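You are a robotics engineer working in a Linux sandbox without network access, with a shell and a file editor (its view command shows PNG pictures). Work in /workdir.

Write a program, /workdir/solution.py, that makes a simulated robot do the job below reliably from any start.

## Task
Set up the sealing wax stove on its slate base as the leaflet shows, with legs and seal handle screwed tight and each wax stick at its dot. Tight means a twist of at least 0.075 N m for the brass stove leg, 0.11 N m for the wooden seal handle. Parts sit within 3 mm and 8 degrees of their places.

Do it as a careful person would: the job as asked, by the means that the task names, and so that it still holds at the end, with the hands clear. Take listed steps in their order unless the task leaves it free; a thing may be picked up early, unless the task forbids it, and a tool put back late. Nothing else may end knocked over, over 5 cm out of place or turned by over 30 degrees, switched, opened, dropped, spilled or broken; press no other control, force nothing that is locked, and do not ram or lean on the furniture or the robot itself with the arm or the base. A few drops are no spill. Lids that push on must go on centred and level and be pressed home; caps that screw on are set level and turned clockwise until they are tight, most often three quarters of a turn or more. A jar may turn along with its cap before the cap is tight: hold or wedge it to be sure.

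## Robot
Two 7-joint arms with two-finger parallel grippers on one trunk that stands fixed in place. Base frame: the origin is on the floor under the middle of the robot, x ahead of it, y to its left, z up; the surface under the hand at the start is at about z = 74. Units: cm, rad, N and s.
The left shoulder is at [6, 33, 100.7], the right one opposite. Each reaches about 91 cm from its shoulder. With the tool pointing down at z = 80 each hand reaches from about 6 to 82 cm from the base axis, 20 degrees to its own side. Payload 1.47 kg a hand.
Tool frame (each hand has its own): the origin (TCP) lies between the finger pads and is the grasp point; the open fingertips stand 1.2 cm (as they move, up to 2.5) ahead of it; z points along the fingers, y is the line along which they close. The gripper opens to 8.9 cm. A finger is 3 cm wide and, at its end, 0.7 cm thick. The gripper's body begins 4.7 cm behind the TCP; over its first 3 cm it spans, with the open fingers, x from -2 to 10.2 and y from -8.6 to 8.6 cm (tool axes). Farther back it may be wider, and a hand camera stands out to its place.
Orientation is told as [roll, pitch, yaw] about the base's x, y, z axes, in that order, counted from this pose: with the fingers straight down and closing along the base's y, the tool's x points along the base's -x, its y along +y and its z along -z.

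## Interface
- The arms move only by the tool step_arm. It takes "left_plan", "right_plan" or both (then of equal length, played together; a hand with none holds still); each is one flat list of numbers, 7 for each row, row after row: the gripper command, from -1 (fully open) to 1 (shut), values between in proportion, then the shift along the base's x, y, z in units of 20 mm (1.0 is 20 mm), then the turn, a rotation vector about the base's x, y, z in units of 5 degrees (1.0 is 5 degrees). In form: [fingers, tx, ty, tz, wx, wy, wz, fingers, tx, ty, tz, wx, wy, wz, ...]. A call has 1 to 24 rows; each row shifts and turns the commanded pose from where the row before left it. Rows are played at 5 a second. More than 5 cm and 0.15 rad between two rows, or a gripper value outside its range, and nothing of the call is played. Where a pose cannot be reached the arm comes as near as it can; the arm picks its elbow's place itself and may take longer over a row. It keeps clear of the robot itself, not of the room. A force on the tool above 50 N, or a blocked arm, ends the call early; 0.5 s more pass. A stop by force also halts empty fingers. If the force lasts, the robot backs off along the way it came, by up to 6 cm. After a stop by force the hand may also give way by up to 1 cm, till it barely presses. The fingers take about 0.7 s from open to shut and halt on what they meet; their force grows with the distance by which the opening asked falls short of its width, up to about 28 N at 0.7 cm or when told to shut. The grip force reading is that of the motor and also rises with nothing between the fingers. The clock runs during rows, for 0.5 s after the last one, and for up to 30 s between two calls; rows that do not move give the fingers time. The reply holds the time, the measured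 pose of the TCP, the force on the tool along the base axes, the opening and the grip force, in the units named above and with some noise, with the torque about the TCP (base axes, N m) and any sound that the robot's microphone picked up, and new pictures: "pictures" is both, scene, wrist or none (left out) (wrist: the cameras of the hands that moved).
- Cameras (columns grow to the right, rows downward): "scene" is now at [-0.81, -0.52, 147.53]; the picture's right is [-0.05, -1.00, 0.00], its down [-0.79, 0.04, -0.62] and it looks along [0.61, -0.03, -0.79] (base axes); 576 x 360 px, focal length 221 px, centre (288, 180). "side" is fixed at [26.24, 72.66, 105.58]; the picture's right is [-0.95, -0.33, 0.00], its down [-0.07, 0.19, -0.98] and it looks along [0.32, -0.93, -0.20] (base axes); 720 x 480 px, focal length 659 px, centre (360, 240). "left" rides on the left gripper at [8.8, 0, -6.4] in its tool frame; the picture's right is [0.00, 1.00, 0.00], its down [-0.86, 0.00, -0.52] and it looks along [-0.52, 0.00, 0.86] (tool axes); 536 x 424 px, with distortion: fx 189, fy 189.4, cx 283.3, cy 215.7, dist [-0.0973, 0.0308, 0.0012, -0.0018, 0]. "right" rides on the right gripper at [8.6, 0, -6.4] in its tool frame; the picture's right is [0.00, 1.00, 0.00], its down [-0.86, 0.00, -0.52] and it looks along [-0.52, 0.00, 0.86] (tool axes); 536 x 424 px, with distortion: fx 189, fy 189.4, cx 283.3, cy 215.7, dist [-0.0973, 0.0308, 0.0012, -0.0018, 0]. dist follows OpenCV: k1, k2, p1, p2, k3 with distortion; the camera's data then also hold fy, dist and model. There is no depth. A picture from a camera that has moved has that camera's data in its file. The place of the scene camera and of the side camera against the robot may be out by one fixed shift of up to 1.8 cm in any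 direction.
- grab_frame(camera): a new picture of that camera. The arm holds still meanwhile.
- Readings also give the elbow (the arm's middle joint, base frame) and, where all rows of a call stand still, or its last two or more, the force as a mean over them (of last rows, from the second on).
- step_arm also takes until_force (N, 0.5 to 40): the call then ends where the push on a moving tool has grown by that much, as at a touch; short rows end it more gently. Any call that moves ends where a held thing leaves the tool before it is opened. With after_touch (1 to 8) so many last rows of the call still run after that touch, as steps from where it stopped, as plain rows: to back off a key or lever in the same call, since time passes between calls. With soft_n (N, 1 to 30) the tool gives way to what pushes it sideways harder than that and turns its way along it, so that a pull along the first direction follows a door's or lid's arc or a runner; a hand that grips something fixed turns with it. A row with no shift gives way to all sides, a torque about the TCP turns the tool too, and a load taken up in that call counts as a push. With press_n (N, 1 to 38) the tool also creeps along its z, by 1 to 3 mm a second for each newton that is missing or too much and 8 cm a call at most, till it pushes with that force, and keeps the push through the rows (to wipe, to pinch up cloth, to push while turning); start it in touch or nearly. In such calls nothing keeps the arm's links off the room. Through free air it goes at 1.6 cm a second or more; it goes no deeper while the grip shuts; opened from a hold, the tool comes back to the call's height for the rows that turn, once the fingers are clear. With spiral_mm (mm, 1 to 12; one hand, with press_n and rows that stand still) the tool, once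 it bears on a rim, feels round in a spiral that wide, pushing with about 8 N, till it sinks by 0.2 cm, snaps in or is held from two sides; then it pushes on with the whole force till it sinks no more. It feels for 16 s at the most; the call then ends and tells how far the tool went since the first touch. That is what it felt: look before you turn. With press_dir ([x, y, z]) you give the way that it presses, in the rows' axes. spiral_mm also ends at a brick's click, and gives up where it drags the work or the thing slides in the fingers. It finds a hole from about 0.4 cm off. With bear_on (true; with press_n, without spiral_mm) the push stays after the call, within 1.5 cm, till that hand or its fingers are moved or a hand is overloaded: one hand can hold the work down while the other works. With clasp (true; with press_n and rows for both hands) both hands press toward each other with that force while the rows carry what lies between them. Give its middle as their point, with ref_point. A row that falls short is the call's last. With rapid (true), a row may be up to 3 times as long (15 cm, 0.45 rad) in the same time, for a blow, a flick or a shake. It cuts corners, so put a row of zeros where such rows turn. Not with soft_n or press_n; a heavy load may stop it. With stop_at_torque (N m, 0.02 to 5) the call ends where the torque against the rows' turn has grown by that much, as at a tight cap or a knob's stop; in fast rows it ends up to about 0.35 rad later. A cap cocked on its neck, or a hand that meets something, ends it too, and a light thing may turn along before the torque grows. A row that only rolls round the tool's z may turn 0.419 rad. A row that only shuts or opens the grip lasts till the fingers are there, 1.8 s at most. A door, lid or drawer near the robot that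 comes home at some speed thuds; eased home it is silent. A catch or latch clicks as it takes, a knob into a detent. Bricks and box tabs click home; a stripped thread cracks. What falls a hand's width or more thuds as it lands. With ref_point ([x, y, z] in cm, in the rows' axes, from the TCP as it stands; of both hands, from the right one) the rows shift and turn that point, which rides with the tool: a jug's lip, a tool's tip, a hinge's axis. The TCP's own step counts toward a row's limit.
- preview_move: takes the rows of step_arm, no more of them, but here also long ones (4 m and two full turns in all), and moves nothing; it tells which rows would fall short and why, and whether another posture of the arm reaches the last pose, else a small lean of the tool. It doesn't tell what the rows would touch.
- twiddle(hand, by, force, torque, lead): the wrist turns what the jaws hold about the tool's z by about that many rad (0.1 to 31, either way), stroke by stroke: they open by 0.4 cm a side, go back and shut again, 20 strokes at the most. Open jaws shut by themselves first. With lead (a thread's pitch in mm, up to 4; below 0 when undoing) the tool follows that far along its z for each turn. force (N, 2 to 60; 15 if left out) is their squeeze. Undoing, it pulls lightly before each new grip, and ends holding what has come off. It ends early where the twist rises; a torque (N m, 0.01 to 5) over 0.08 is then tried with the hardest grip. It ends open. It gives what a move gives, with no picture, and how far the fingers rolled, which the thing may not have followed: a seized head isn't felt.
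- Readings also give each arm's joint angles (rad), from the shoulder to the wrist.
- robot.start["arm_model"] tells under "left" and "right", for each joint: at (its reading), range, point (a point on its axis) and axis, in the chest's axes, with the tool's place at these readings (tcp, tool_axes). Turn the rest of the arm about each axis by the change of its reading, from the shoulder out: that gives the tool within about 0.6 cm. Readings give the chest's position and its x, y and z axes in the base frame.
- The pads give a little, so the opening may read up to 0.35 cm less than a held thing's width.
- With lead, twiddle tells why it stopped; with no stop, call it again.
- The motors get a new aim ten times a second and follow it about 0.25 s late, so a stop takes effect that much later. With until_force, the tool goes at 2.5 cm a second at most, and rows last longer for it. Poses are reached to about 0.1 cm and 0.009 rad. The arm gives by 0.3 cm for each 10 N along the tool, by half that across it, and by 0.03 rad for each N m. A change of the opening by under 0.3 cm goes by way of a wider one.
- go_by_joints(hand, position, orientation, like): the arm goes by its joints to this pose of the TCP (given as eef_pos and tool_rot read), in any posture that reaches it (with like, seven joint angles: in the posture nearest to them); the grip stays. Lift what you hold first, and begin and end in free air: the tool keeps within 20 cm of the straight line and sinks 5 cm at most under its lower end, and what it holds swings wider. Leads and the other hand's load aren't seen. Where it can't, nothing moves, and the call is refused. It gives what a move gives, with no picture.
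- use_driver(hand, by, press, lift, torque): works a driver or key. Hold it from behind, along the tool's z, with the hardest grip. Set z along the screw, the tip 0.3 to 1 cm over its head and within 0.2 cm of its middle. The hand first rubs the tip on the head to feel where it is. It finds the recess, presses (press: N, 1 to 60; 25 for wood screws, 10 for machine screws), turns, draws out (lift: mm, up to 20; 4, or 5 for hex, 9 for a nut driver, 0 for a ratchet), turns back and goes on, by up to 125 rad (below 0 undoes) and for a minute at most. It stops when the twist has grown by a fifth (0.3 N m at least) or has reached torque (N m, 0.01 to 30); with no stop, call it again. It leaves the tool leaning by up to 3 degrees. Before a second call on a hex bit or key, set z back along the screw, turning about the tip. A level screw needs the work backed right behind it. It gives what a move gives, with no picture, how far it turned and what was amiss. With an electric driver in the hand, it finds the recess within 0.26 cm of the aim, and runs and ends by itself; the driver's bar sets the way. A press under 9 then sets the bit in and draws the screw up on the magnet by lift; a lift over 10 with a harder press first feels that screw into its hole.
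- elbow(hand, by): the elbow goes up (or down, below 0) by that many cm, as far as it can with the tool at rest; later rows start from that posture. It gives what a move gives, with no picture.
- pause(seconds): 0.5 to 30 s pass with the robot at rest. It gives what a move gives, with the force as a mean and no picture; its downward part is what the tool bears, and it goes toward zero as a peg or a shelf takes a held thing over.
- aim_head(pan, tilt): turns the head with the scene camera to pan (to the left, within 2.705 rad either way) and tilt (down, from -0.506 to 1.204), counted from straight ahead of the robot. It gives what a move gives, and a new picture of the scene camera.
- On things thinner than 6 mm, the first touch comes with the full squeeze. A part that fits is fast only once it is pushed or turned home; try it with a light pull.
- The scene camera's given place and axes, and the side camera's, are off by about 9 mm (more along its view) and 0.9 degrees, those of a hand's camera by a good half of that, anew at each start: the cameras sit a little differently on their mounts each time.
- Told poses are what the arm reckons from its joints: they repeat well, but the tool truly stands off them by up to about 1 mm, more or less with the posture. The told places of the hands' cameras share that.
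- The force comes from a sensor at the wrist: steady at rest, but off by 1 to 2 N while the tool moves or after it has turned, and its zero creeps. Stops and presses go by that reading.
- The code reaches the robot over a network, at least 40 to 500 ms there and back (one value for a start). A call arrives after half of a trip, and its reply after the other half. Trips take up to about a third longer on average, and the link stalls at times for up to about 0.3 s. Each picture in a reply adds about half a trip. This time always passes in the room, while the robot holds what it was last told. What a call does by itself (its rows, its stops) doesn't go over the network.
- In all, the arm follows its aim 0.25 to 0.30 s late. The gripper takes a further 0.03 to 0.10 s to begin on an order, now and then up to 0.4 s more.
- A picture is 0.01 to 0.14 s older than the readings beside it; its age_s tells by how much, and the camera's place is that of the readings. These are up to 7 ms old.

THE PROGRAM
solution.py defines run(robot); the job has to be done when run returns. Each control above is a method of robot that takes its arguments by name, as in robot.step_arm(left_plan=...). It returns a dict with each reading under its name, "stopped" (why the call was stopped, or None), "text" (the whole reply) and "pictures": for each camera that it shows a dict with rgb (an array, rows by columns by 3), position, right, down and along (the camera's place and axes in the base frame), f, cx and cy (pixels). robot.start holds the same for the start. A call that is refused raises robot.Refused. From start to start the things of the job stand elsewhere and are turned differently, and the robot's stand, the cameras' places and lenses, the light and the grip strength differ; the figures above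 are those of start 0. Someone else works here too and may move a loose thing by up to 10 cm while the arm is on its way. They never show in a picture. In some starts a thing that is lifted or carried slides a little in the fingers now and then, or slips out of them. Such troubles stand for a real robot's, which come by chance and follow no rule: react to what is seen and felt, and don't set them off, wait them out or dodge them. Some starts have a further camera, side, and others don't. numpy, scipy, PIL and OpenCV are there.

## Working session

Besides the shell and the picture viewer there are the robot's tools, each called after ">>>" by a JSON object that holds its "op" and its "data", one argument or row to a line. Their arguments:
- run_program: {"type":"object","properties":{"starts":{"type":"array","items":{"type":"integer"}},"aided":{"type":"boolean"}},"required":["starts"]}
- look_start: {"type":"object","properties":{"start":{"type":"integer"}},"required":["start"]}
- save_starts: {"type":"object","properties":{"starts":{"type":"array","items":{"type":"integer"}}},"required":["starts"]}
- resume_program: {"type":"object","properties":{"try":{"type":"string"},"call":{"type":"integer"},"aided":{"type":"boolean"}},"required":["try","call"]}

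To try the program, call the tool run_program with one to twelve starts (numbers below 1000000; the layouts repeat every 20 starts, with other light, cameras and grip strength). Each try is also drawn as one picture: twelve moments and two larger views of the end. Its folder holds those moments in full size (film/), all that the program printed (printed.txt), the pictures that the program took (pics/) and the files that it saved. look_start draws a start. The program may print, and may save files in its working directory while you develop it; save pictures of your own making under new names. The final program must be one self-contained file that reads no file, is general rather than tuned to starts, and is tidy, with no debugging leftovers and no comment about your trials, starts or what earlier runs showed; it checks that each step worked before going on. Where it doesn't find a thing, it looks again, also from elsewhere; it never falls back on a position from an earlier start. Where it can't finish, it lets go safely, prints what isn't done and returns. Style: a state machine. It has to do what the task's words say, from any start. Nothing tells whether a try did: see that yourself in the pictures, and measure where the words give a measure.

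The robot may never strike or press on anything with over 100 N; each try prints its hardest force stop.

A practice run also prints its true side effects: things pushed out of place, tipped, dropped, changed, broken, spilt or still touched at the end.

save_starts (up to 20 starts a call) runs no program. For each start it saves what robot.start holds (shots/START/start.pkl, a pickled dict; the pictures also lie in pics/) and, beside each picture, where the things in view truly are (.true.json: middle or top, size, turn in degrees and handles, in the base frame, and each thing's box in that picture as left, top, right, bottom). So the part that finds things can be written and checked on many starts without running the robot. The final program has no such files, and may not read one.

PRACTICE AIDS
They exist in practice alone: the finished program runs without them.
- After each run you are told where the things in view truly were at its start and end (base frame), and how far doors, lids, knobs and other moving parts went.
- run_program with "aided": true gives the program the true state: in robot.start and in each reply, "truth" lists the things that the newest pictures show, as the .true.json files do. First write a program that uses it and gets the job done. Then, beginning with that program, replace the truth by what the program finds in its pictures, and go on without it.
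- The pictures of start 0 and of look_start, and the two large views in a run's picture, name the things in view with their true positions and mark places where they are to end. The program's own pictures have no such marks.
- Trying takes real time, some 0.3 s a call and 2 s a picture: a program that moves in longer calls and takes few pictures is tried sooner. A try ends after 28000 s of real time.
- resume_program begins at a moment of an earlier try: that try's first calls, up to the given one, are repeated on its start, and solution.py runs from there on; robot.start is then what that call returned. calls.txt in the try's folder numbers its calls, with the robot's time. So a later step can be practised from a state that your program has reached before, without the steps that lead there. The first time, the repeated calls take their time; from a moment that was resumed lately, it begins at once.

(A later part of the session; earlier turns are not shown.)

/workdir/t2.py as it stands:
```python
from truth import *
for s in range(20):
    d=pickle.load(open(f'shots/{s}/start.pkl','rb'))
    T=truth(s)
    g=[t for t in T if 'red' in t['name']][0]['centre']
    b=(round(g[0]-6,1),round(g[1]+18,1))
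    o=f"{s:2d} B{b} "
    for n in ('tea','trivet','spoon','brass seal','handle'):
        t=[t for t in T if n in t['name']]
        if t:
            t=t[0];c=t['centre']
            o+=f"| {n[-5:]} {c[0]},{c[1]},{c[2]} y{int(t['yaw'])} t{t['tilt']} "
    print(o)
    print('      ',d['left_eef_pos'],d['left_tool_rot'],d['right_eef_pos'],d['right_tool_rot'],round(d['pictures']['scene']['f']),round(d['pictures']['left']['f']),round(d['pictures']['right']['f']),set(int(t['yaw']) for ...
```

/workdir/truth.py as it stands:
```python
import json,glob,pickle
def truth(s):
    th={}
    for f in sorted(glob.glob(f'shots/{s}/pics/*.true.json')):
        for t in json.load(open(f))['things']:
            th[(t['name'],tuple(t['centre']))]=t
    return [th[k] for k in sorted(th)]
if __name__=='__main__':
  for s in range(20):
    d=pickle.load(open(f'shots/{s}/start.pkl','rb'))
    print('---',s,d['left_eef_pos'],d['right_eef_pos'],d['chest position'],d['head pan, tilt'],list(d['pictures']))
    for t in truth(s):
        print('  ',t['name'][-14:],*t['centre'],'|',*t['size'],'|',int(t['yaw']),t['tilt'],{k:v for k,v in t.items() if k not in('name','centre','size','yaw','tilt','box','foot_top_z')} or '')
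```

View /workdir/runs/002_start8/pics/000_side.png

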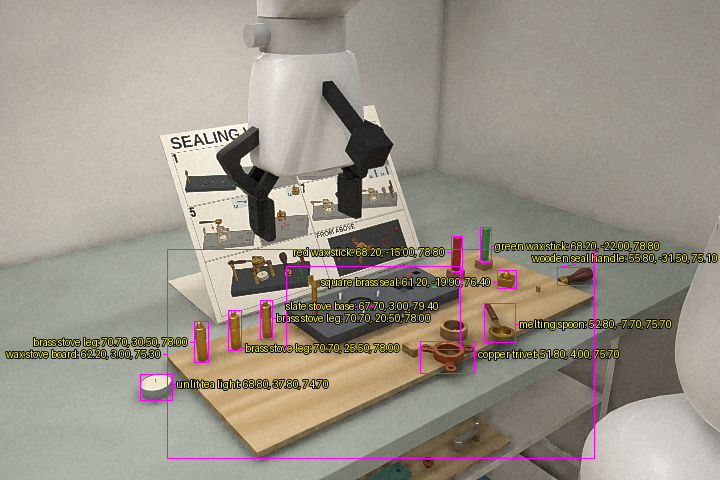

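```bash
cd /workdir; cat > lib0.py <<'E'
import numpy as np, cv2, pickle
from scipy.spatial.transform import Rotation as Rot
R0=np.diag([-1.,1.,-1.])
def rot(roll=0,pitch=0,yaw=0): return Rot.from_euler('xyz',[roll,pitch,yaw]).as_matrix()@R0
class Arm:
    def __init__(s,robot,name):
        s.robot,s.name,s.last,s.g=robot,name,robot.start,-1.
    def rd(s,k): return np.array(s.last[s.name+'_'+k])
    @property
    def p(s): return s.rd('eef_pos')
    @property
    def R(s): return rot(*s.rd('tool_rot'))
    def rows(s,rows,**kw):
        s.last=s.robot.step_arm(**{s.name+'_plan':[float(x) for r in rows for x in r]},**kw); return s.last
    def go(s,p=None,R=None,g=None,step=4.,hold=0,**kw):
        if g is not None: s.g=g
        d=np.zeros(3) if p is None else np.array(p)-s.p
        w=np.zeros(3) if R is None else Rot.from_matrix(R@s.R.T).as_rotvec()
        n=int(max(1,np.ceil(np.linalg.norm(d)/step),np.ceil(np.linalg.norm(w)/.14)))
        rows=[[s.g,*(d/n/2),*(np.degrees(w)/n/5)]]*n+[[s.g]+[0]*6]*hold
        while len(rows)>24:
            s.rows(rows[:24]); rows=rows[24:]
        r=s.rows(rows,**kw)
        if r['stopped']: print('stopped',r['stopped'])
        return r
    def pic(s): return s.robot.grab_frame(camera=s.name)
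E
cat lib0.py > solution.py; cat >> solution.py <<'E'
def run(robot):
    L,Rt=Arm(robot,'left'),Arm(robot,'right')
    print([m for m in dir(robot) if not m.startswith('_')])
    print(L.go([40,25,105])['text'])
    R=rot(0,-.5,0)
    Rt.go([52,-17,100],R); print(Rt.pic()['text'])
    for x,z in ((63.5,98),(59.5,90),(55.5,85)):
        for y in (-3,-12,-22,-31):
            if z==85 and y in(-3,): continue
            r=Rt.go([x,y,z],R,hold=1); print(Rt.p,Rt.rd('tool_rot')); Rt.pic()
    Rt.go([47,-17,95],rot())
    Rt.pic()
    Rt.go([49,-14,84],rot(),hold=1);Rt.pic()
    Rt.go([49,-24,84],rot(),hold=1);Rt.pic()
    Rt.go([47,-17,95],rot())
E
```

```text
(no output)
```

>>> {"op": "run_program", "data": {
  "starts": [1]
}}

```text
start 1: the program ran to its end; ended at 45 s after 32 calls; force stops 0; side effects: none; picture: runs/003_start1/film.png
truly, at the start (base frame, cm): unlit tea light middle [37.8, 2.0, 75.8], turned 168.0 degrees; copper trivet middle [38.2, 18.4, 74.6], turned -27.0 degrees; melting spoon middle [54.9, -45.6, 75.3], turned 101.0 degrees; square brass seal middle [26.0, -37.2, 75.3], turned 33.0 degrees; red wax stick middle [48.2, -35.0, 78.8], turned -90.0 degrees; green wax stick middle [48.2, -42.0, 78.8], turned -90.0 degrees; brass stove leg middle [50.7, 0.5, 78.0], turned -90.0 degrees; brass stove leg middle [50.7, 5.5, 78.0], turned -90.0 degrees; brass stove leg middle [50.7, 10.5, 78.0], turned -90.0 degrees; wooden seal handle middle [39.2, -46.8, 78.4], turned -144.0 degrees; slate stove base middle [47.7, -17.0, 79.4], turned -90.0 degrees; wax stove board middle [42.2, -17.0, 75.3], turned -90.0 degrees; wax stove leaflet middle [69.2, -17.0, 87.3], turned -90.0 degrees
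truly, at the end (base frame, cm): unlit tea light middle [37.8, 2.0, 75.8], turned 168.0 degrees; copper trivet middle [38.2, 18.4, 74.6], turned -27.0 degrees; melting spoon middle [54.9, -45.6, 75.3], turned 101.0 degrees; square brass seal middle [26.0, -37.2, 75.3], turned 33.0 degrees; red wax stick middle [48.2, -35.0, 78.8], turned -90.0 degrees; green wax stick middle [48.2, -42.0, 78.8], turned -90.0 degrees; brass stove leg middle [50.7, 0.5, 78.0], turned -90.0 degrees; brass stove leg middle [50.7, 5.5, 78.0], turned -90.0 degrees; brass stove leg middle [50.7, 10.5, 78.0], turned -90.0 degrees; wooden seal handle middle [39.2, -46.8, 78.4], turned -144.0 degrees; slate stove base middle [47.7, -17.0, 79.4], turned -90.0 degrees; wax stove board middle [42.2, -17.0, 75.3], turned -90.0 degrees; wax stove leaflet middle [69.2, -17.0, 87.3], turned -90.0 degrees
['Refused', 'start']
t: 2.0
left_eef_pos: [39.91, 24.99, 105.03]
left_tool_rot: [-0.004, -0.002, 0.0]
left_ft_force: [0.2, -0.1, 0.0]
left_ft_torque: [0.03, 0.02, 0.0]
left_gripper_width: 8.87
left_grasp_force: 0.0
left_joint angles: [0.298, -0.447, -0.054, 2.232, -0.021, 1.354, -2.887]
left_elbow: [-1.51, 35.6, 129.41]
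right_eef_pos: [37.74, -26.95, 108.38]
right_tool_rot: [0.002, 0.0, -0.002]
right_ft_force: [0.1, -0.1, 0.0]
right_ft_torque: [0.02, 0.01, 0.0]
right_gripper_width: 8.87
right_grasp_force: 0.1
right_joint angles: [1.274, -0.791, -0.7, 2.161, -0.476, 1.628, -2.431]
right_elbow: [3.99, -51.21, 124.19]
left joints allow a turn about the tool's z of: [0.175, -6.283]
chest position: [0.02, -0.01, 100.7]
chest axes: [[1.0, 0.0001, 0.0], [-0.0001, 1.0, 0.0], [0.0, 0.0, 1.0]]
head pan, tilt: [-0.234, 0.984]
taken
[63.58 -2.92 97.98] [ 0.004 -0.506 -0.003]
[ 63.45 -12.01  98.05] [-0.002 -0.506  0.   ]
[ 63.52 -22.05  97.96] [-0.002 -0.497  0.   ]
[ 63.55 -30.95  98.04] [ 0.    -0.497  0.   ]
[59.39 -2.99 89.9 ] [ 0.    -0.503  0.004]
[ 59.51 -12.09  90.03] [ 0.002 -0.503  0.004]
[ 59.55 -21.98  89.99] [ 0.002 -0.496 -0.01 ]
[ 59.42 -30.99  90.03] [ 0.    -0.503  0.003]
[ 55.54 -11.94  84.93] [-0.002 -0.501  0.003]
[ 55.57 -22.05  85.04] [ 0.    -0.494 -0.005]
[ 55.45 -30.94  84.96] [ 0.005 -0.504  0.   ]
```

```bash
cd /workdir; ls runs/003_start1 runs/003_start1/pics; head -8 runs/003_start1/calls.txt | cut -c1-300; cat > mont.py <<'E'
import sys
from PIL import Image
def mont(files,out,cols=3,crop=None,scale=1,rot=False):
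    ims=[]
    for f in files:
        im=Image.open(f).convert('RGB')
        if crop: im=im.crop(crop)
        if rot: im=im.rotate(180)
        if scale!=1: im=im.resize((int(im.width*scale),int(im.height*scale)),Image.LANCZOS)
        ims.append(im)
    w=max(i.width for i in ims);h=max(i.height for i in ims)
    W=Image.new('RGB',(w*min(cols,len(ims)),h*((len(ims)+cols-1)//cols)))
    for k,i in enumerate(ims): W.paste(i,((k%cols)*w,(k//cols)*h))
    W.save(out,quality=92)
E
python3 -c "
from mont import *;import glob
f=sorted(glob.glob('runs/003_start1/pics/*right.png'));print(f)
mont(f[1:7],'v/a.jpg',3,rot=True)"
```

```text
runs/003_start1:
calls.txt
film
film.png
pics
printed.txt
solution.py

runs/003_start1/pics:
000_left.json
000_left.png
000_right.json
000_right.png
000_scene.json
000_scene.png
000_side.json
000_side.png
003_right.json
003_right.png
006_right.json
006_right.png
008_right.json
008_right.png
011_right.json
011_right.png
013_right.json
013_right.png
016_right.json
016_right.png
018_right.json
018_right.png
021_right.json
021_right.png
023_right.json
023_right.png
026_right.json
026_right.png
028_right.json
028_right.png
031_right.json
031_right.png
033_right.json
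033_right.png
036_right.json
036_right.png
038_right.json
038_right.png
1 2.0 s step_arm
2 4.1 s step_arm
3 4.7 s grab_frame
4 7.1 s step_arm
5 7.5 s grab_frame
6 9.7 s step_arm
7 10.1 s grab_frame
8 12.2 s step_arm
['runs/003_start1/pics/000_right.png', 'runs/003_start1/pics/003_right.png', 'runs/003_start1/pics/006_right.png', 'runs/003_start1/pics/008_right.png', 'runs/003_start1/pics/011_right.png', 'runs/003_start1/pics/013_right.png', 'runs/003_start1/pics/016_right.png', 'runs/003_start1/pics/018_right.png', 'runs/003_start1/pics/021_right.png', 'runs/003_start1/pics/023_right.png', 'runs/003_start1/pics/026_right.png', 'runs/003_start1/pics/028_right.png', 'runs/003_start1/pics/031_right.png', 'runs/003_start1/pics/033_right.png', 'runs/003_start1/pics/036_right.png', 'runs/003_start1/pics/038_right.png']
```

View /workdir/v/a.jpg

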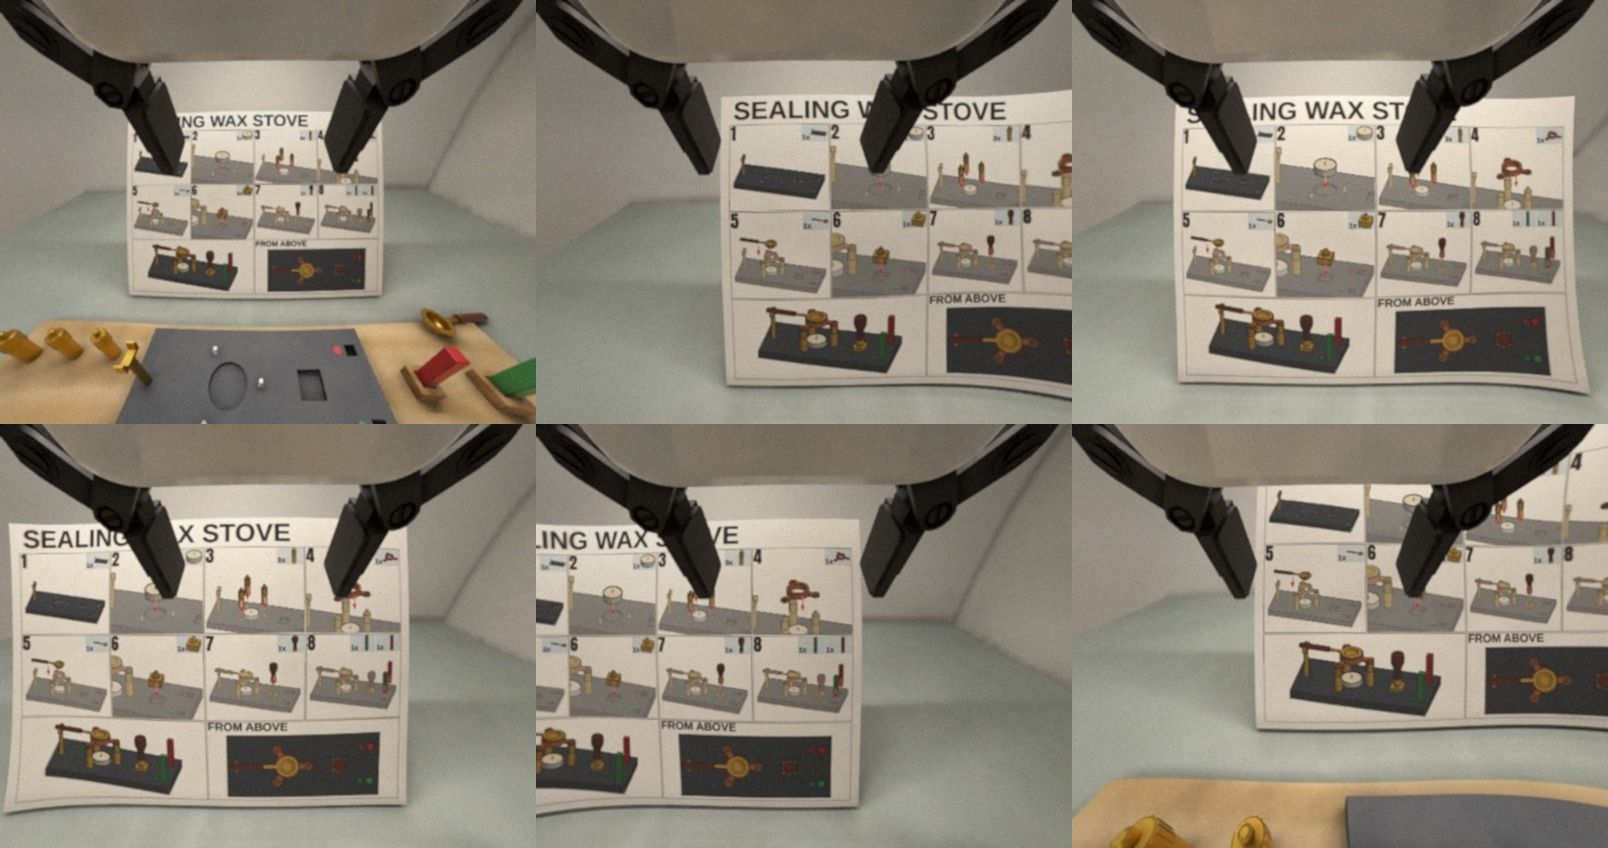

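```bash
cd /workdir; python3 -c "
from mont import *;import glob
f=sorted(glob.glob('runs/003_start1/pics/*right.png'))
mont([f[3]],'v/a.jpg',1,crop=(20,30,440,330),scale=3.5,rot=True)
mont(f[-3:],'v/b.jpg',3,scale=1.2,rot=True)"
```

```text
(no output)
```

View /workdir/v/a.jpg

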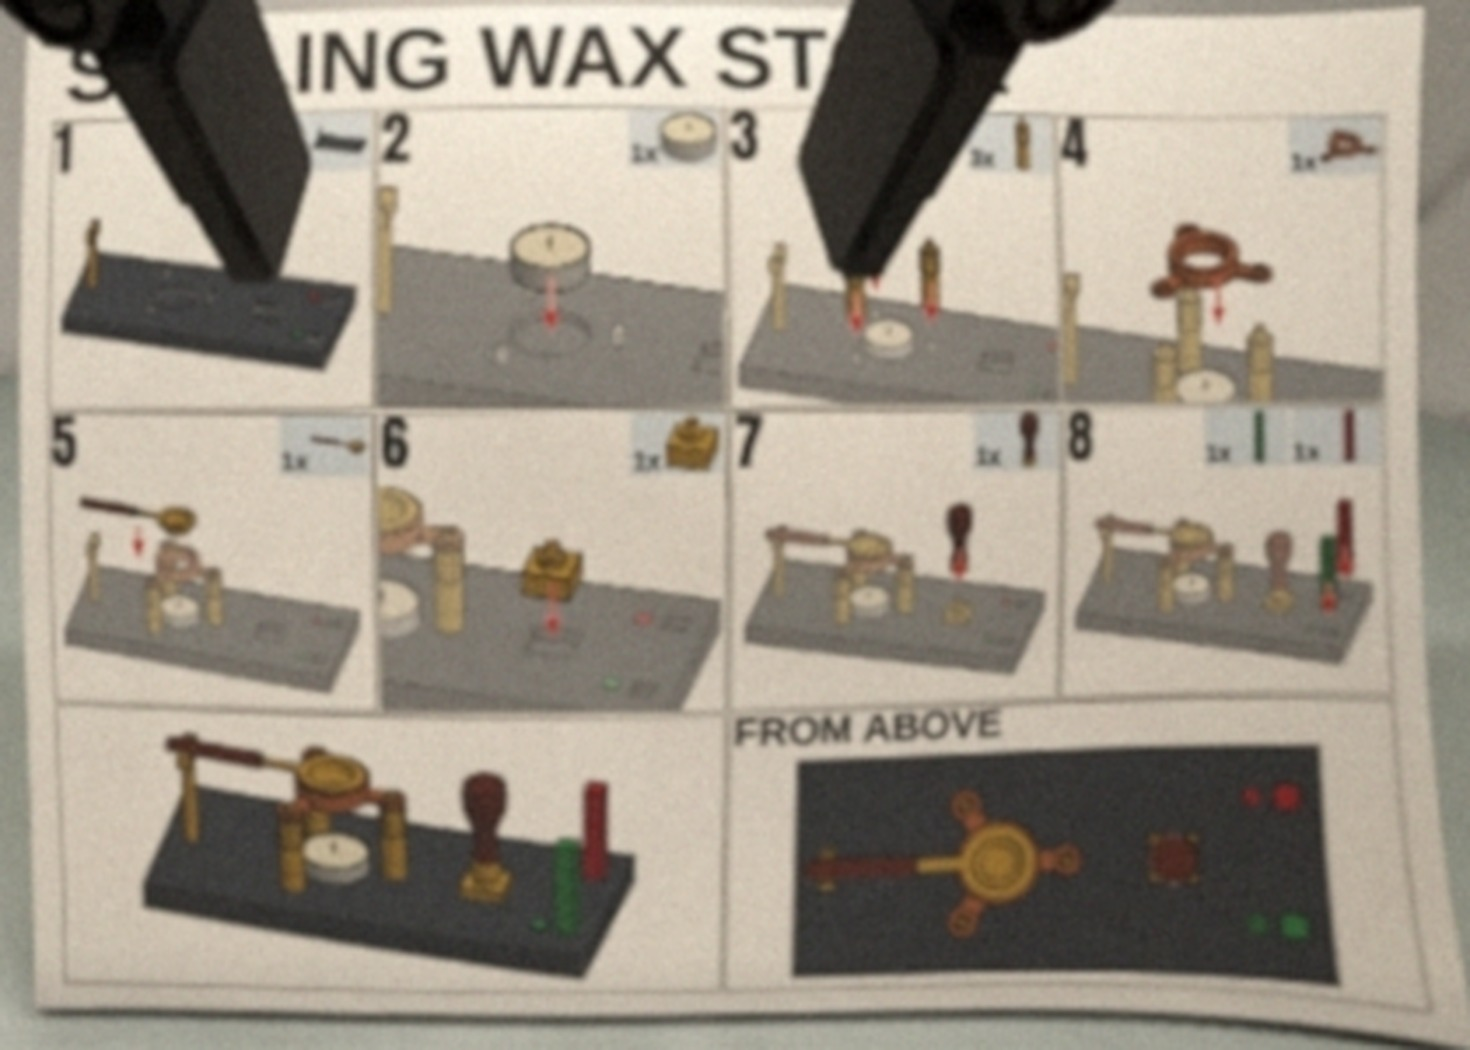

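View /workdir/v/b.jpg

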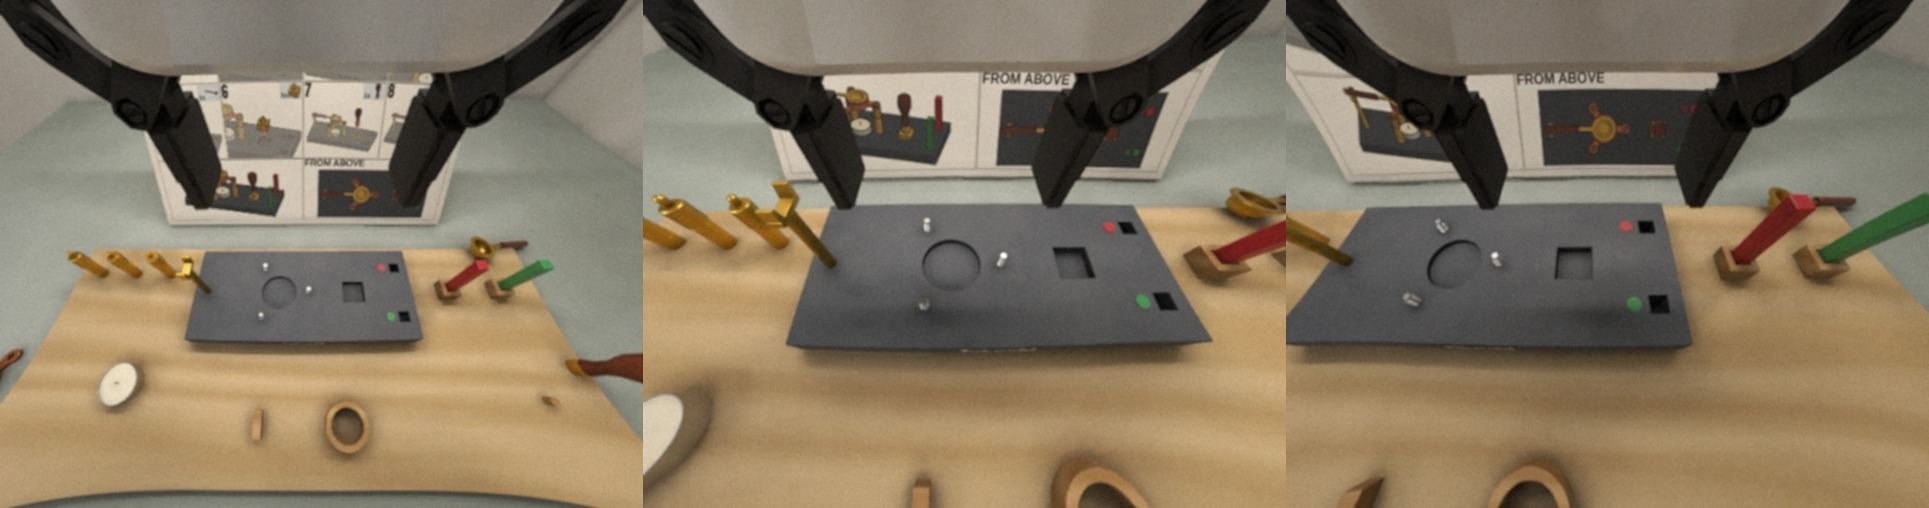

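```bash
cd /workdir
cat lib0.py > solution.py; cat >> solution.py <<'E'
import time
def run(robot):
    L,Rt=Arm(robot,'left'),Arm(robot,'right')
    data=[]
    def snap(a,tag):
        r=a.pic(); 
        data.append((tag,a.name,{k:v for k,v in a.last.items() if k not in('pictures','text')},r['pictures'][a.name]))
        print(tag,a.p,a.rd('tool_rot'),a.rd('joint angles'),a.rd('elbow'))
        return r
    S=np.array([57.7,-12,0])
    Rt.go([40,-50,106])
    for a,sg in ((L,1),(Rt,-1)):
        a.go(S+[-3,0,95],rot()); r=snap(a,'slate')
        if a is L: print({k:v for k,v in r.items() if k!='pictures'},{k:v for k,v in r['pictures']['left'].items() if k!='rgb'})
        if a is Rt: sg=-1 if a.rd('joint angles')[6]<0 else 1
        a.go(S+[0,-2,85],rot()); snap(a,'slate')
        a.go(S+[0,-2,81],rot()); snap(a,'slate')
        a.go(S+[0,0,90],rot(0,-.4,0)); snap(a,'slate')
        a.go(S+[-4,0,90],rot(0,.3,0)); snap(a,'slate')
        for yaw in (45,90,135,180,225,270):
            a.go(S+[0,0,89],rot(0,0,sg*np.radians(yaw))); snap(a,'slate')
        print(robot.preview_move(**{a.name+'_plan':[-1,0,0,0,0,0,sg*10,-1,0,0,0,0,0,sg*10,-1,0,0,0,0,0,sg*10]}))
        print(robot.preview_move(**{a.name+'_plan':[-1,0,0,2,0,0,0]}))
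        print(robot.preview_move(**{a.name+'_plan':[-1,0,0,2,0,0,0,-1,12,0,0,0,0,0]}))
        a.go(S+[0,0,95],rot(0,0,sg*np.radians(135)))
        things={'left':[('tea',40.4,10.8,79.5),('trivet',42.3,-1.1,79.5),('leg',60.7,10.5,84)],'right':[('seal',39.8,-26.5,84.5),('handle',42.6,-34.5,85),('spoon',55.7,-44.4,85),('stick',58.2,-30,86)]}[a.name]
        ys=[20,110,200,290]
        for n,x,y,z in things:
            a.go([x,y,92],rot(0,0,sg*np.radians(150)))
            a.go([x,y,92],rot(0,0,sg*np.radians(ys[0])))
            for yaw in ys:
                a.go([x,y,z],rot(0,0,sg*np.radians(yaw))); snap(a,n)
            a.go([x,y,92])
            ys=ys[::-1]
        a.go([40,45 if a is L else -45,105],rot(0,0,sg*2.5))
    pickle.dump(data,open('data.pkl','wb'))
E
```

```text
(no output)
```

>>> {"op": "run_program", "data": {
  "starts": [2]
}}

```text
start 2: the program ran to its end; ended at 201 s after 132 calls; force stops 0; side effects: none; picture: runs/004_start2/film.png
truly, at the start (base frame, cm): unlit tea light middle [40.4, 10.8, 75.8], turned 47.0 degrees; copper trivet middle [42.3, -1.1, 75.7], turned -37.0 degrees; melting spoon middle [55.7, -44.4, 75.1], turned -141.0 degrees; square brass seal middle [39.8, -26.5, 76.4], turned -30.0 degrees; red wax stick middle [58.2, -30.0, 78.8], turned -90.0 degrees; green wax stick middle [58.2, -37.0, 78.8], turned -90.0 degrees; brass stove leg middle [60.7, 5.5, 78.0], turned -90.0 degrees; brass stove leg middle [60.7, 10.5, 78.0], turned -90.0 degrees; brass stove leg middle [60.7, 15.5, 78.0], turned -90.0 degrees; wooden seal handle middle [42.6, -34.5, 78.4], turned 121.0 degrees; wax stove board middle [52.2, -12.0, 75.3], turned -90.0 degrees; slate stove base middle [57.7, -12.0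, 79.4], turned -90.0 degrees
truly, at the end (base frame, cm): unlit tea light middle [40.4, 10.8, 75.8], turned 47.0 degrees; copper trivet middle [42.3, -1.1, 75.7], turned -37.0 degrees; melting spoon middle [55.7, -44.4, 75.1], turned -141.0 degrees; square brass seal middle [39.8, -26.5, 76.4], turned -30.0 degrees; red wax stick middle [58.2, -30.0, 78.8], turned -90.0 degrees; green wax stick middle [58.2, -37.0, 78.8], turned -90.0 degrees; brass stove leg middle [60.7, 5.5, 78.0], turned -90.0 degrees; brass stove leg middle [60.7, 10.5, 78.0], turned -90.0 degrees; brass stove leg middle [60.7, 15.5, 78.0], turned -90.0 degrees; wooden seal handle middle [42.6, -34.5, 78.4], turned 121.0 degrees
pictures': {}}
{'stopped': None, 'text': 'every row is in reach', 'every row is in reach': '', 'pictures': {}}
{'stopped': None, 'text': 'right hand would fall short: row 2 (row 2: joint 1 at its end (1 is at the shoulder); short by 10.0 cm and 0.0 rad; no clear posture reaches the last pose from here)', 'right hand would fall short': 'row 2 (row 2: joint 1 at its end (1 is at the shoulder); short by 10.0 cm and 0.0 rad; no clear posture reaches the last pose from here)', 'pictures': {}}
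seal [ 39.71 -26.47  84.57] [ 0.004  0.001 -0.355] [ 1.672 -1.326 -1.328  2.543 -1.232  1.499 -1.695] [ 13.9  -60.48 109.  ]
seal [ 39.89 -26.53  84.42] [ 0.     0.    -1.918] [ 1.616 -1.101 -1.346  2.555 -1.124  1.3   -0.201] [ 12.31 -58.32 115.  ]
seal [ 39.75 -26.49  84.52] [0.    0.003 2.795] [ 1.518 -0.82  -1.312  2.587 -0.942  1.068  1.248] [ 10.  -53.8 121.7]
seal [ 39.71 -26.49  84.52] [0.    0.003 1.22 ] [ 1.335 -0.511 -1.168  2.623 -0.648  0.85   2.606] [  7.82 -46.3  127.29]
handle [ 42.58 -34.5   85.01] [0.    0.    1.218] [ 1.297 -0.602 -1.326  2.529 -0.756  0.934  2.454] [  6.7  -49.4  125.61]
handle [ 42.68 -34.47  84.95] [-2.000e-03 -4.000e-03  2.794e+00] [ 1.422 -0.934 -1.381  2.489 -1.019  1.182  1.066] [  7.71 -56.5  118.88]
handle [ 42.57 -34.41  85.02] [-0.004  0.006 -1.921] [ 1.482 -1.196 -1.361  2.471 -1.171  1.4   -0.403] [  8.7  -60.21 112.51]
handle [ 42.52 -34.53  85.01] [ 0.004 -0.003 -0.344] [ 1.524 -1.384 -1.333  2.464 -1.272  1.567 -1.929] [  9.82 -61.8  107.29]
spoon [ 55.7  -44.41  84.97] [-0.003  0.004 -0.358] [ 1.751 -1.325 -1.492  1.936 -1.312  1.559 -2.232] [ 16.19 -59.88 108.19]
spoon [ 55.7  -44.33  84.96] [ 0.    -0.004 -1.915] [ 1.742 -1.19  -1.569  1.946 -1.216  1.438 -0.703] [ 15.81 -58.89 111.6 ]
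spoon [ 55.72 -44.54  84.94] [0.    0.005 2.787] [ 1.742 -1.005 -1.677  1.965 -1.073  1.276  0.815] [ 15.41 -56.79 115.89]
spoon [ 55.63 -44.39  85.09] [-0.003  0.003  1.228] [ 1.787 -0.787 -1.817  1.986 -0.88   1.112  2.278] [ 15.61 -53.09 120.5 ]
stick [ 58.25 -30.06  85.92] [0.004 0.    1.22 ] [ 2.129 -0.764 -1.866  1.92  -0.822  1.122  2.522] [ 21.6  -48.51 120.81]
stick [ 58.23 -30.13  86.08] [0.    0.    2.798] [ 2.066 -0.983 -1.695  1.901 -1.033  1.29   1.056] [ 22.4  -52.31 116.38]
stick [ 58.23 -29.96  85.99] [-0.002  0.    -1.92 ] [ 2.063 -1.162 -1.583  1.883 -1.182  1.44  -0.445] [ 23.29 -54.2  112.3 ]
stick [ 58.24 -29.97  85.94] [ 0.     0.    -0.351] [ 2.068 -1.307 -1.492  1.878 -1.297  1.564 -1.977] [ 24.   -55.31 108.67]
```

```bash
ls /workdir/runs/*start2
```

```text
calls.txt
data.pkl
film
film.png
pics
printed.txt
solution.py
```

```bash
cd /workdir; head -18 runs/004_start2/printed.txt | cut -c1-700; python3 -c "
import pickle,numpy as np,cv2
from PIL import Image
D=pickle.load(open('runs/004_start2/data.pkl','rb'))
P={'tea':(40.4,10.8,75.8),'trivet':(42.3,-1.1,75.7),'leg':(60.7,10.5,78.5),'seal':(39.8,-26.5,76.4),'handle':(42.6,-34.5,78.8),'spoon':(55.7,-44.4,75.1),'stick':(58.2,-30,79)}
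H={'tea':50,'trivet':75,'leg':60,'seal':30,'handle':60,'spoon':75,'stick':60}
rows=[]
for n in ('trivet','leg','seal','handle','spoon'):
  row=[]
  for tag,h,r,p in D:
    if tag!=n: continue
    q=np.array([p['right'],p['down'],p['along']])@(np.array(P[n])-p['position']);u=int(p['cx']+189*q[0]/q[2]);v=int(p['cy']+189*q[1]/q[2]);k=H[n]
    row.append(cv2.resize(p['rgb'][v-k:v+k,u-k:u+k][::-1,::-1],(340,340),interpolation=cv2.INTER_CUBIC))
  rows.append(np.vstack(row))
Image.fromarray(np.hstack(rows)).save('v/a.jpg',quality=92)
"
```

```text
slate [ 54.67 -12.    95.  ] [0.    0.    0.001] [ 0.916  0.756 -0.305  1.03   0.211  1.384 -2.489] [ 21.7  15.1 118.6]
{'stopped': None, 'text': 'taken', 'taken': ''} {'position': array([ 46.05, -12.02, 101.52]), 'right': array([-1.4e-03,  1.0e+00,  7.0e-04]), 'down': array([8.558e-01, 8.000e-04, 5.174e-01]), 'along': array([ 0.5174,  0.0013, -0.8558]), 'f': 189.0, 'cx': 283.3, 'cy': 215.7, 'fy': 189.4, 'dist': array([-0.0973,  0.0308,  0.0012, -0.0018,  0.    ]), 'model': 'radial', 'age_s': 0.033}
slate [ 57.74 -13.95  84.99] [0.002 0.002 0.001] [ 0.878  1.004 -0.304  0.885  0.265  1.285 -2.505] [ 24.69  12.91 112.2 ]
slate [ 57.79 -14.12  81.12] [0.    0.    0.001] [ 0.878  1.042 -0.286  0.925  0.264  1.204 -2.506] [ 24.91  12.5  111.1 ]
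slate [ 57.72 -11.94  89.91] [-0.003 -0.399 -0.002] [ 1.189  0.665 -0.527  1.518  0.051  0.74  -2.374] [ 16.5   13.9  120.99]
slate [ 53.76 -12.1   90.04] [ 0.     0.269 -0.003] [ 0.728  1.141 -0.168  0.447  0.318  1.772 -2.475] [ 28.1   14.52 108.19]
slate [ 57.65 -11.93  88.91] [0.002 0.002 0.784] [ 0.887  0.899 -0.337  0.965  0.271  1.318 -1.754] [ 23.8   13.89 115.11]
slate [ 57.69 -11.96  89.03] [ 0.002 -0.004  1.571] [ 0.96   0.93  -0.492  0.949  0.396  1.346 -1.016] [ 23.11  12.89 114.5 ]
slate [ 57.75 -12.    88.97] [-2.000e-03  4.000e-03  2.358e+00] [ 1.002  0.946 -0.581  0.955  0.473  1.351 -0.258] [ 22.61  12.4  114.3 ]
slate [ 57.69 -11.98  89.02] [-2.00e-03  4.00e-03  3.14e+00] [ 1.056  0.981 -0.712  0.946  0.583  1.382  0.483] [ 22.11  11.6  113.71]
slate [ 57.66 -11.98  89.03] [-3.000e-03 -2.000e-03 -2.353e+00] [ 1.077  1.009 -0.785  0.93   0.651  1.412  1.253] [ 22.    11.19 113.2 ]
slate [ 57.74 -11.99  88.95] [ 1.000e-03 -3.000e-03 -1.569e+00] [ 1.119  1.042 -0.897  0.937  0.75   1.431  2.004] [ 21.5   10.49 112.6 ]
{'stopped': None, 'text': 'left hand would fall short: row 2, 3 (row 2: joint 7 at its end (1 is at the shoulder); short by 0.0 cm and 0.559 rad; another posture of the arm reaches the last pose)', 'left hand would fall short': 'row 2, 3 (row 2: joint 7 at its end (1 is at the shoulder); short by 0.0 cm and 0.559 rad; another posture of the arm reaches the last pose)', 'pictures': {}}
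{'stopped': None, 'text': 'every row is in reach', 'every row is in reach': '', 'pictures': {}}
{'stopped': None, 'text': 'left hand would fall short: row 2 (row 2: the arm is stretched; short by 21.6 cm and 0.0 rad; no clear posture reaches the last pose from here)', 'left hand would fall short': 'row 2 (row 2: the arm is stretched; short by 21.6 cm and 0.0 rad; no clear posture reaches the last pose from here)', 'pictures': {}}
tea [40.39 10.85 79.55] [0.005 0.    0.35 ] [ 2.426 -0.426 -1.881  2.426 -0.665  0.696 -1.733] [ 19.53  38.11 126.7 ]
tea [40.46 10.81 79.55] [-0.004  0.     1.924] [ 2.672 -0.232 -2.124  2.456 -0.361  0.59  -0.38 ] [ 16.41  33.29 128.6 ]
tea [40.32 10.83 79.48] [-2.000e-03  4.000e-03 -2.794e+00] [ 2.697 -0.222 -2.147  2.459 -0.346  0.586  1.176] [ 16.19  33.01 128.7 ]
```

View /workdir/v/a.jpg

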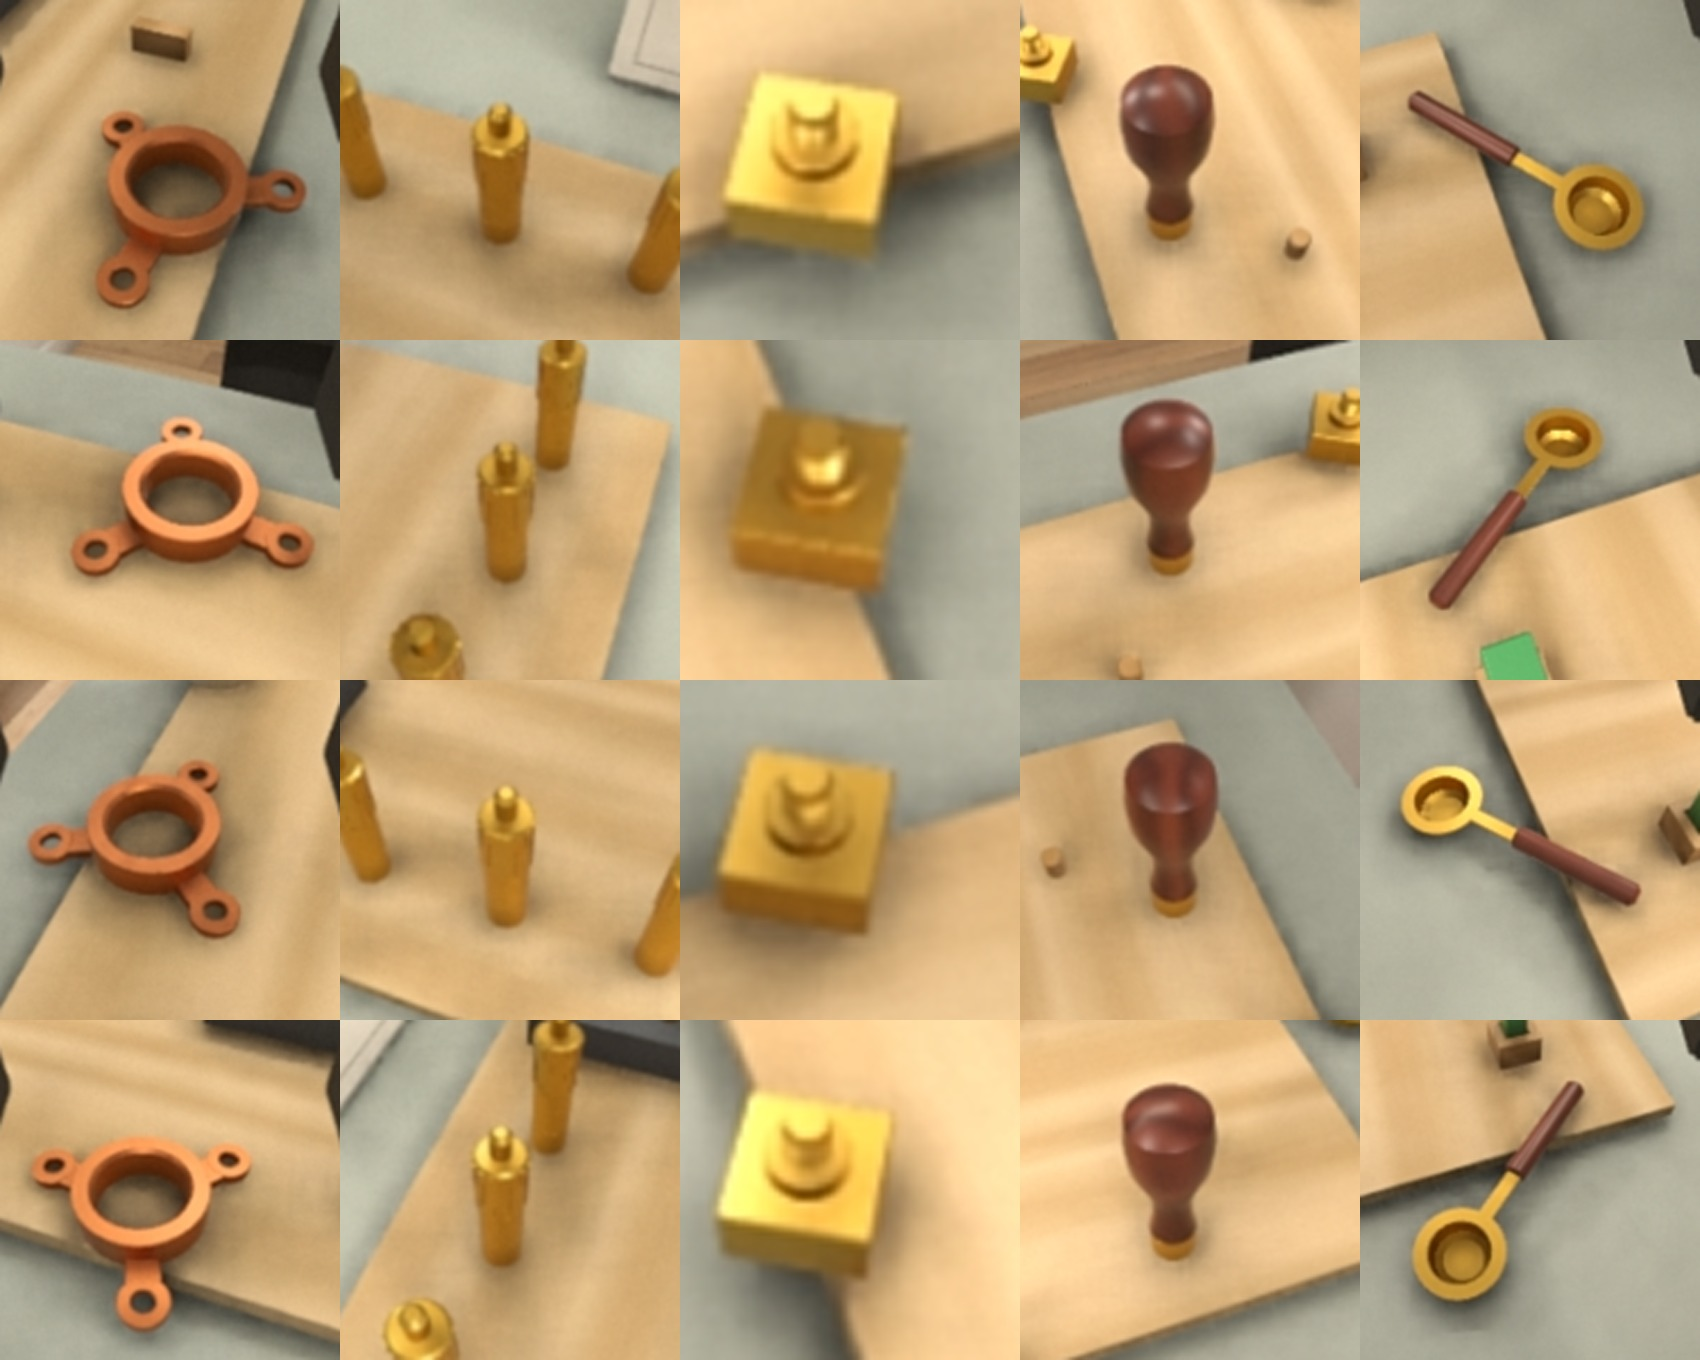

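```bash
cd /workdir; cat > cam0.py <<'E'
import numpy as np,cv2,pickle
from scipy.spatial.transform import Rotation as Rot
from PIL import Image
class V:
    def __init__(s,p,hand=None):
        s.rgb=p['rgb'];s.t=np.array(p['position'],float);s.hand=hand
        s.R=Rot.from_matrix(np.array([p['right'],p['down'],p['along']]).T).as_matrix()
        s.f=np.array([p['f'],p.get('fy',p['f'])]);s.c=np.array([p['cx'],p['cy']]);s.k=np.array(p.get('dist',np.zeros(5)),float);s.m=np.zeros(6)
    def proj(s,P,m=None,intr=None):
        m=s.m if m is None else m
        q=((np.asarray(P,float)-s.t)@s.R-m[:3])@Rot.from_rotvec(m[3:6]).as_matrix()
        x=q[...,0]/q[...,2];y=q[...,1]/q[...,2];r=x*x+y*y;k1,k2,p1,p2,_=s.k
        f=s.f;c=s.c
        if len(m)>6: f=f+m[6:8];c=c+m[8:10];k1=k1+m[10];k2=k2+m[11]
        g=1+k1*r+k2*r*r
        return np.stack([x*g+2*p1*x*y+p2*(r+2*x*x),y*g+p1*(r+2*y*y)+2*p2*x*y],-1)*f+c
    def ortho(s,x0,x1,y0,y1,z,res):
        X,Y=np.meshgrid(np.arange(x1,x0,-res),np.arange(y1,y0,-res),indexing='ij')
        uv=s.proj(np.stack([X,Y,X*0+z],-1)).astype(np.float32)
        return cv2.remap(s.rgb,uv[...,0],uv[...,1],cv2.INTER_CUBIC)
E
python3 -c "
from cam0 import *
D=pickle.load(open('runs/004_start2/data.pkl','rb'))
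vs=[V(p,h) for t,h,r,p in D if t=='slate']
o=[vs[i].ortho(50.7,64.7,-27,3,77.1,.04) for i in (1,8,12,19)]
for a in o:
    a[::25,::5]=255;a[::5,::25]=255
Image.fromarray(np.vstack([np.hstack(o[:2]),np.hstack(o[2:])])).save('v/a.jpg',quality=92)
"
```

```text
(no output)
```

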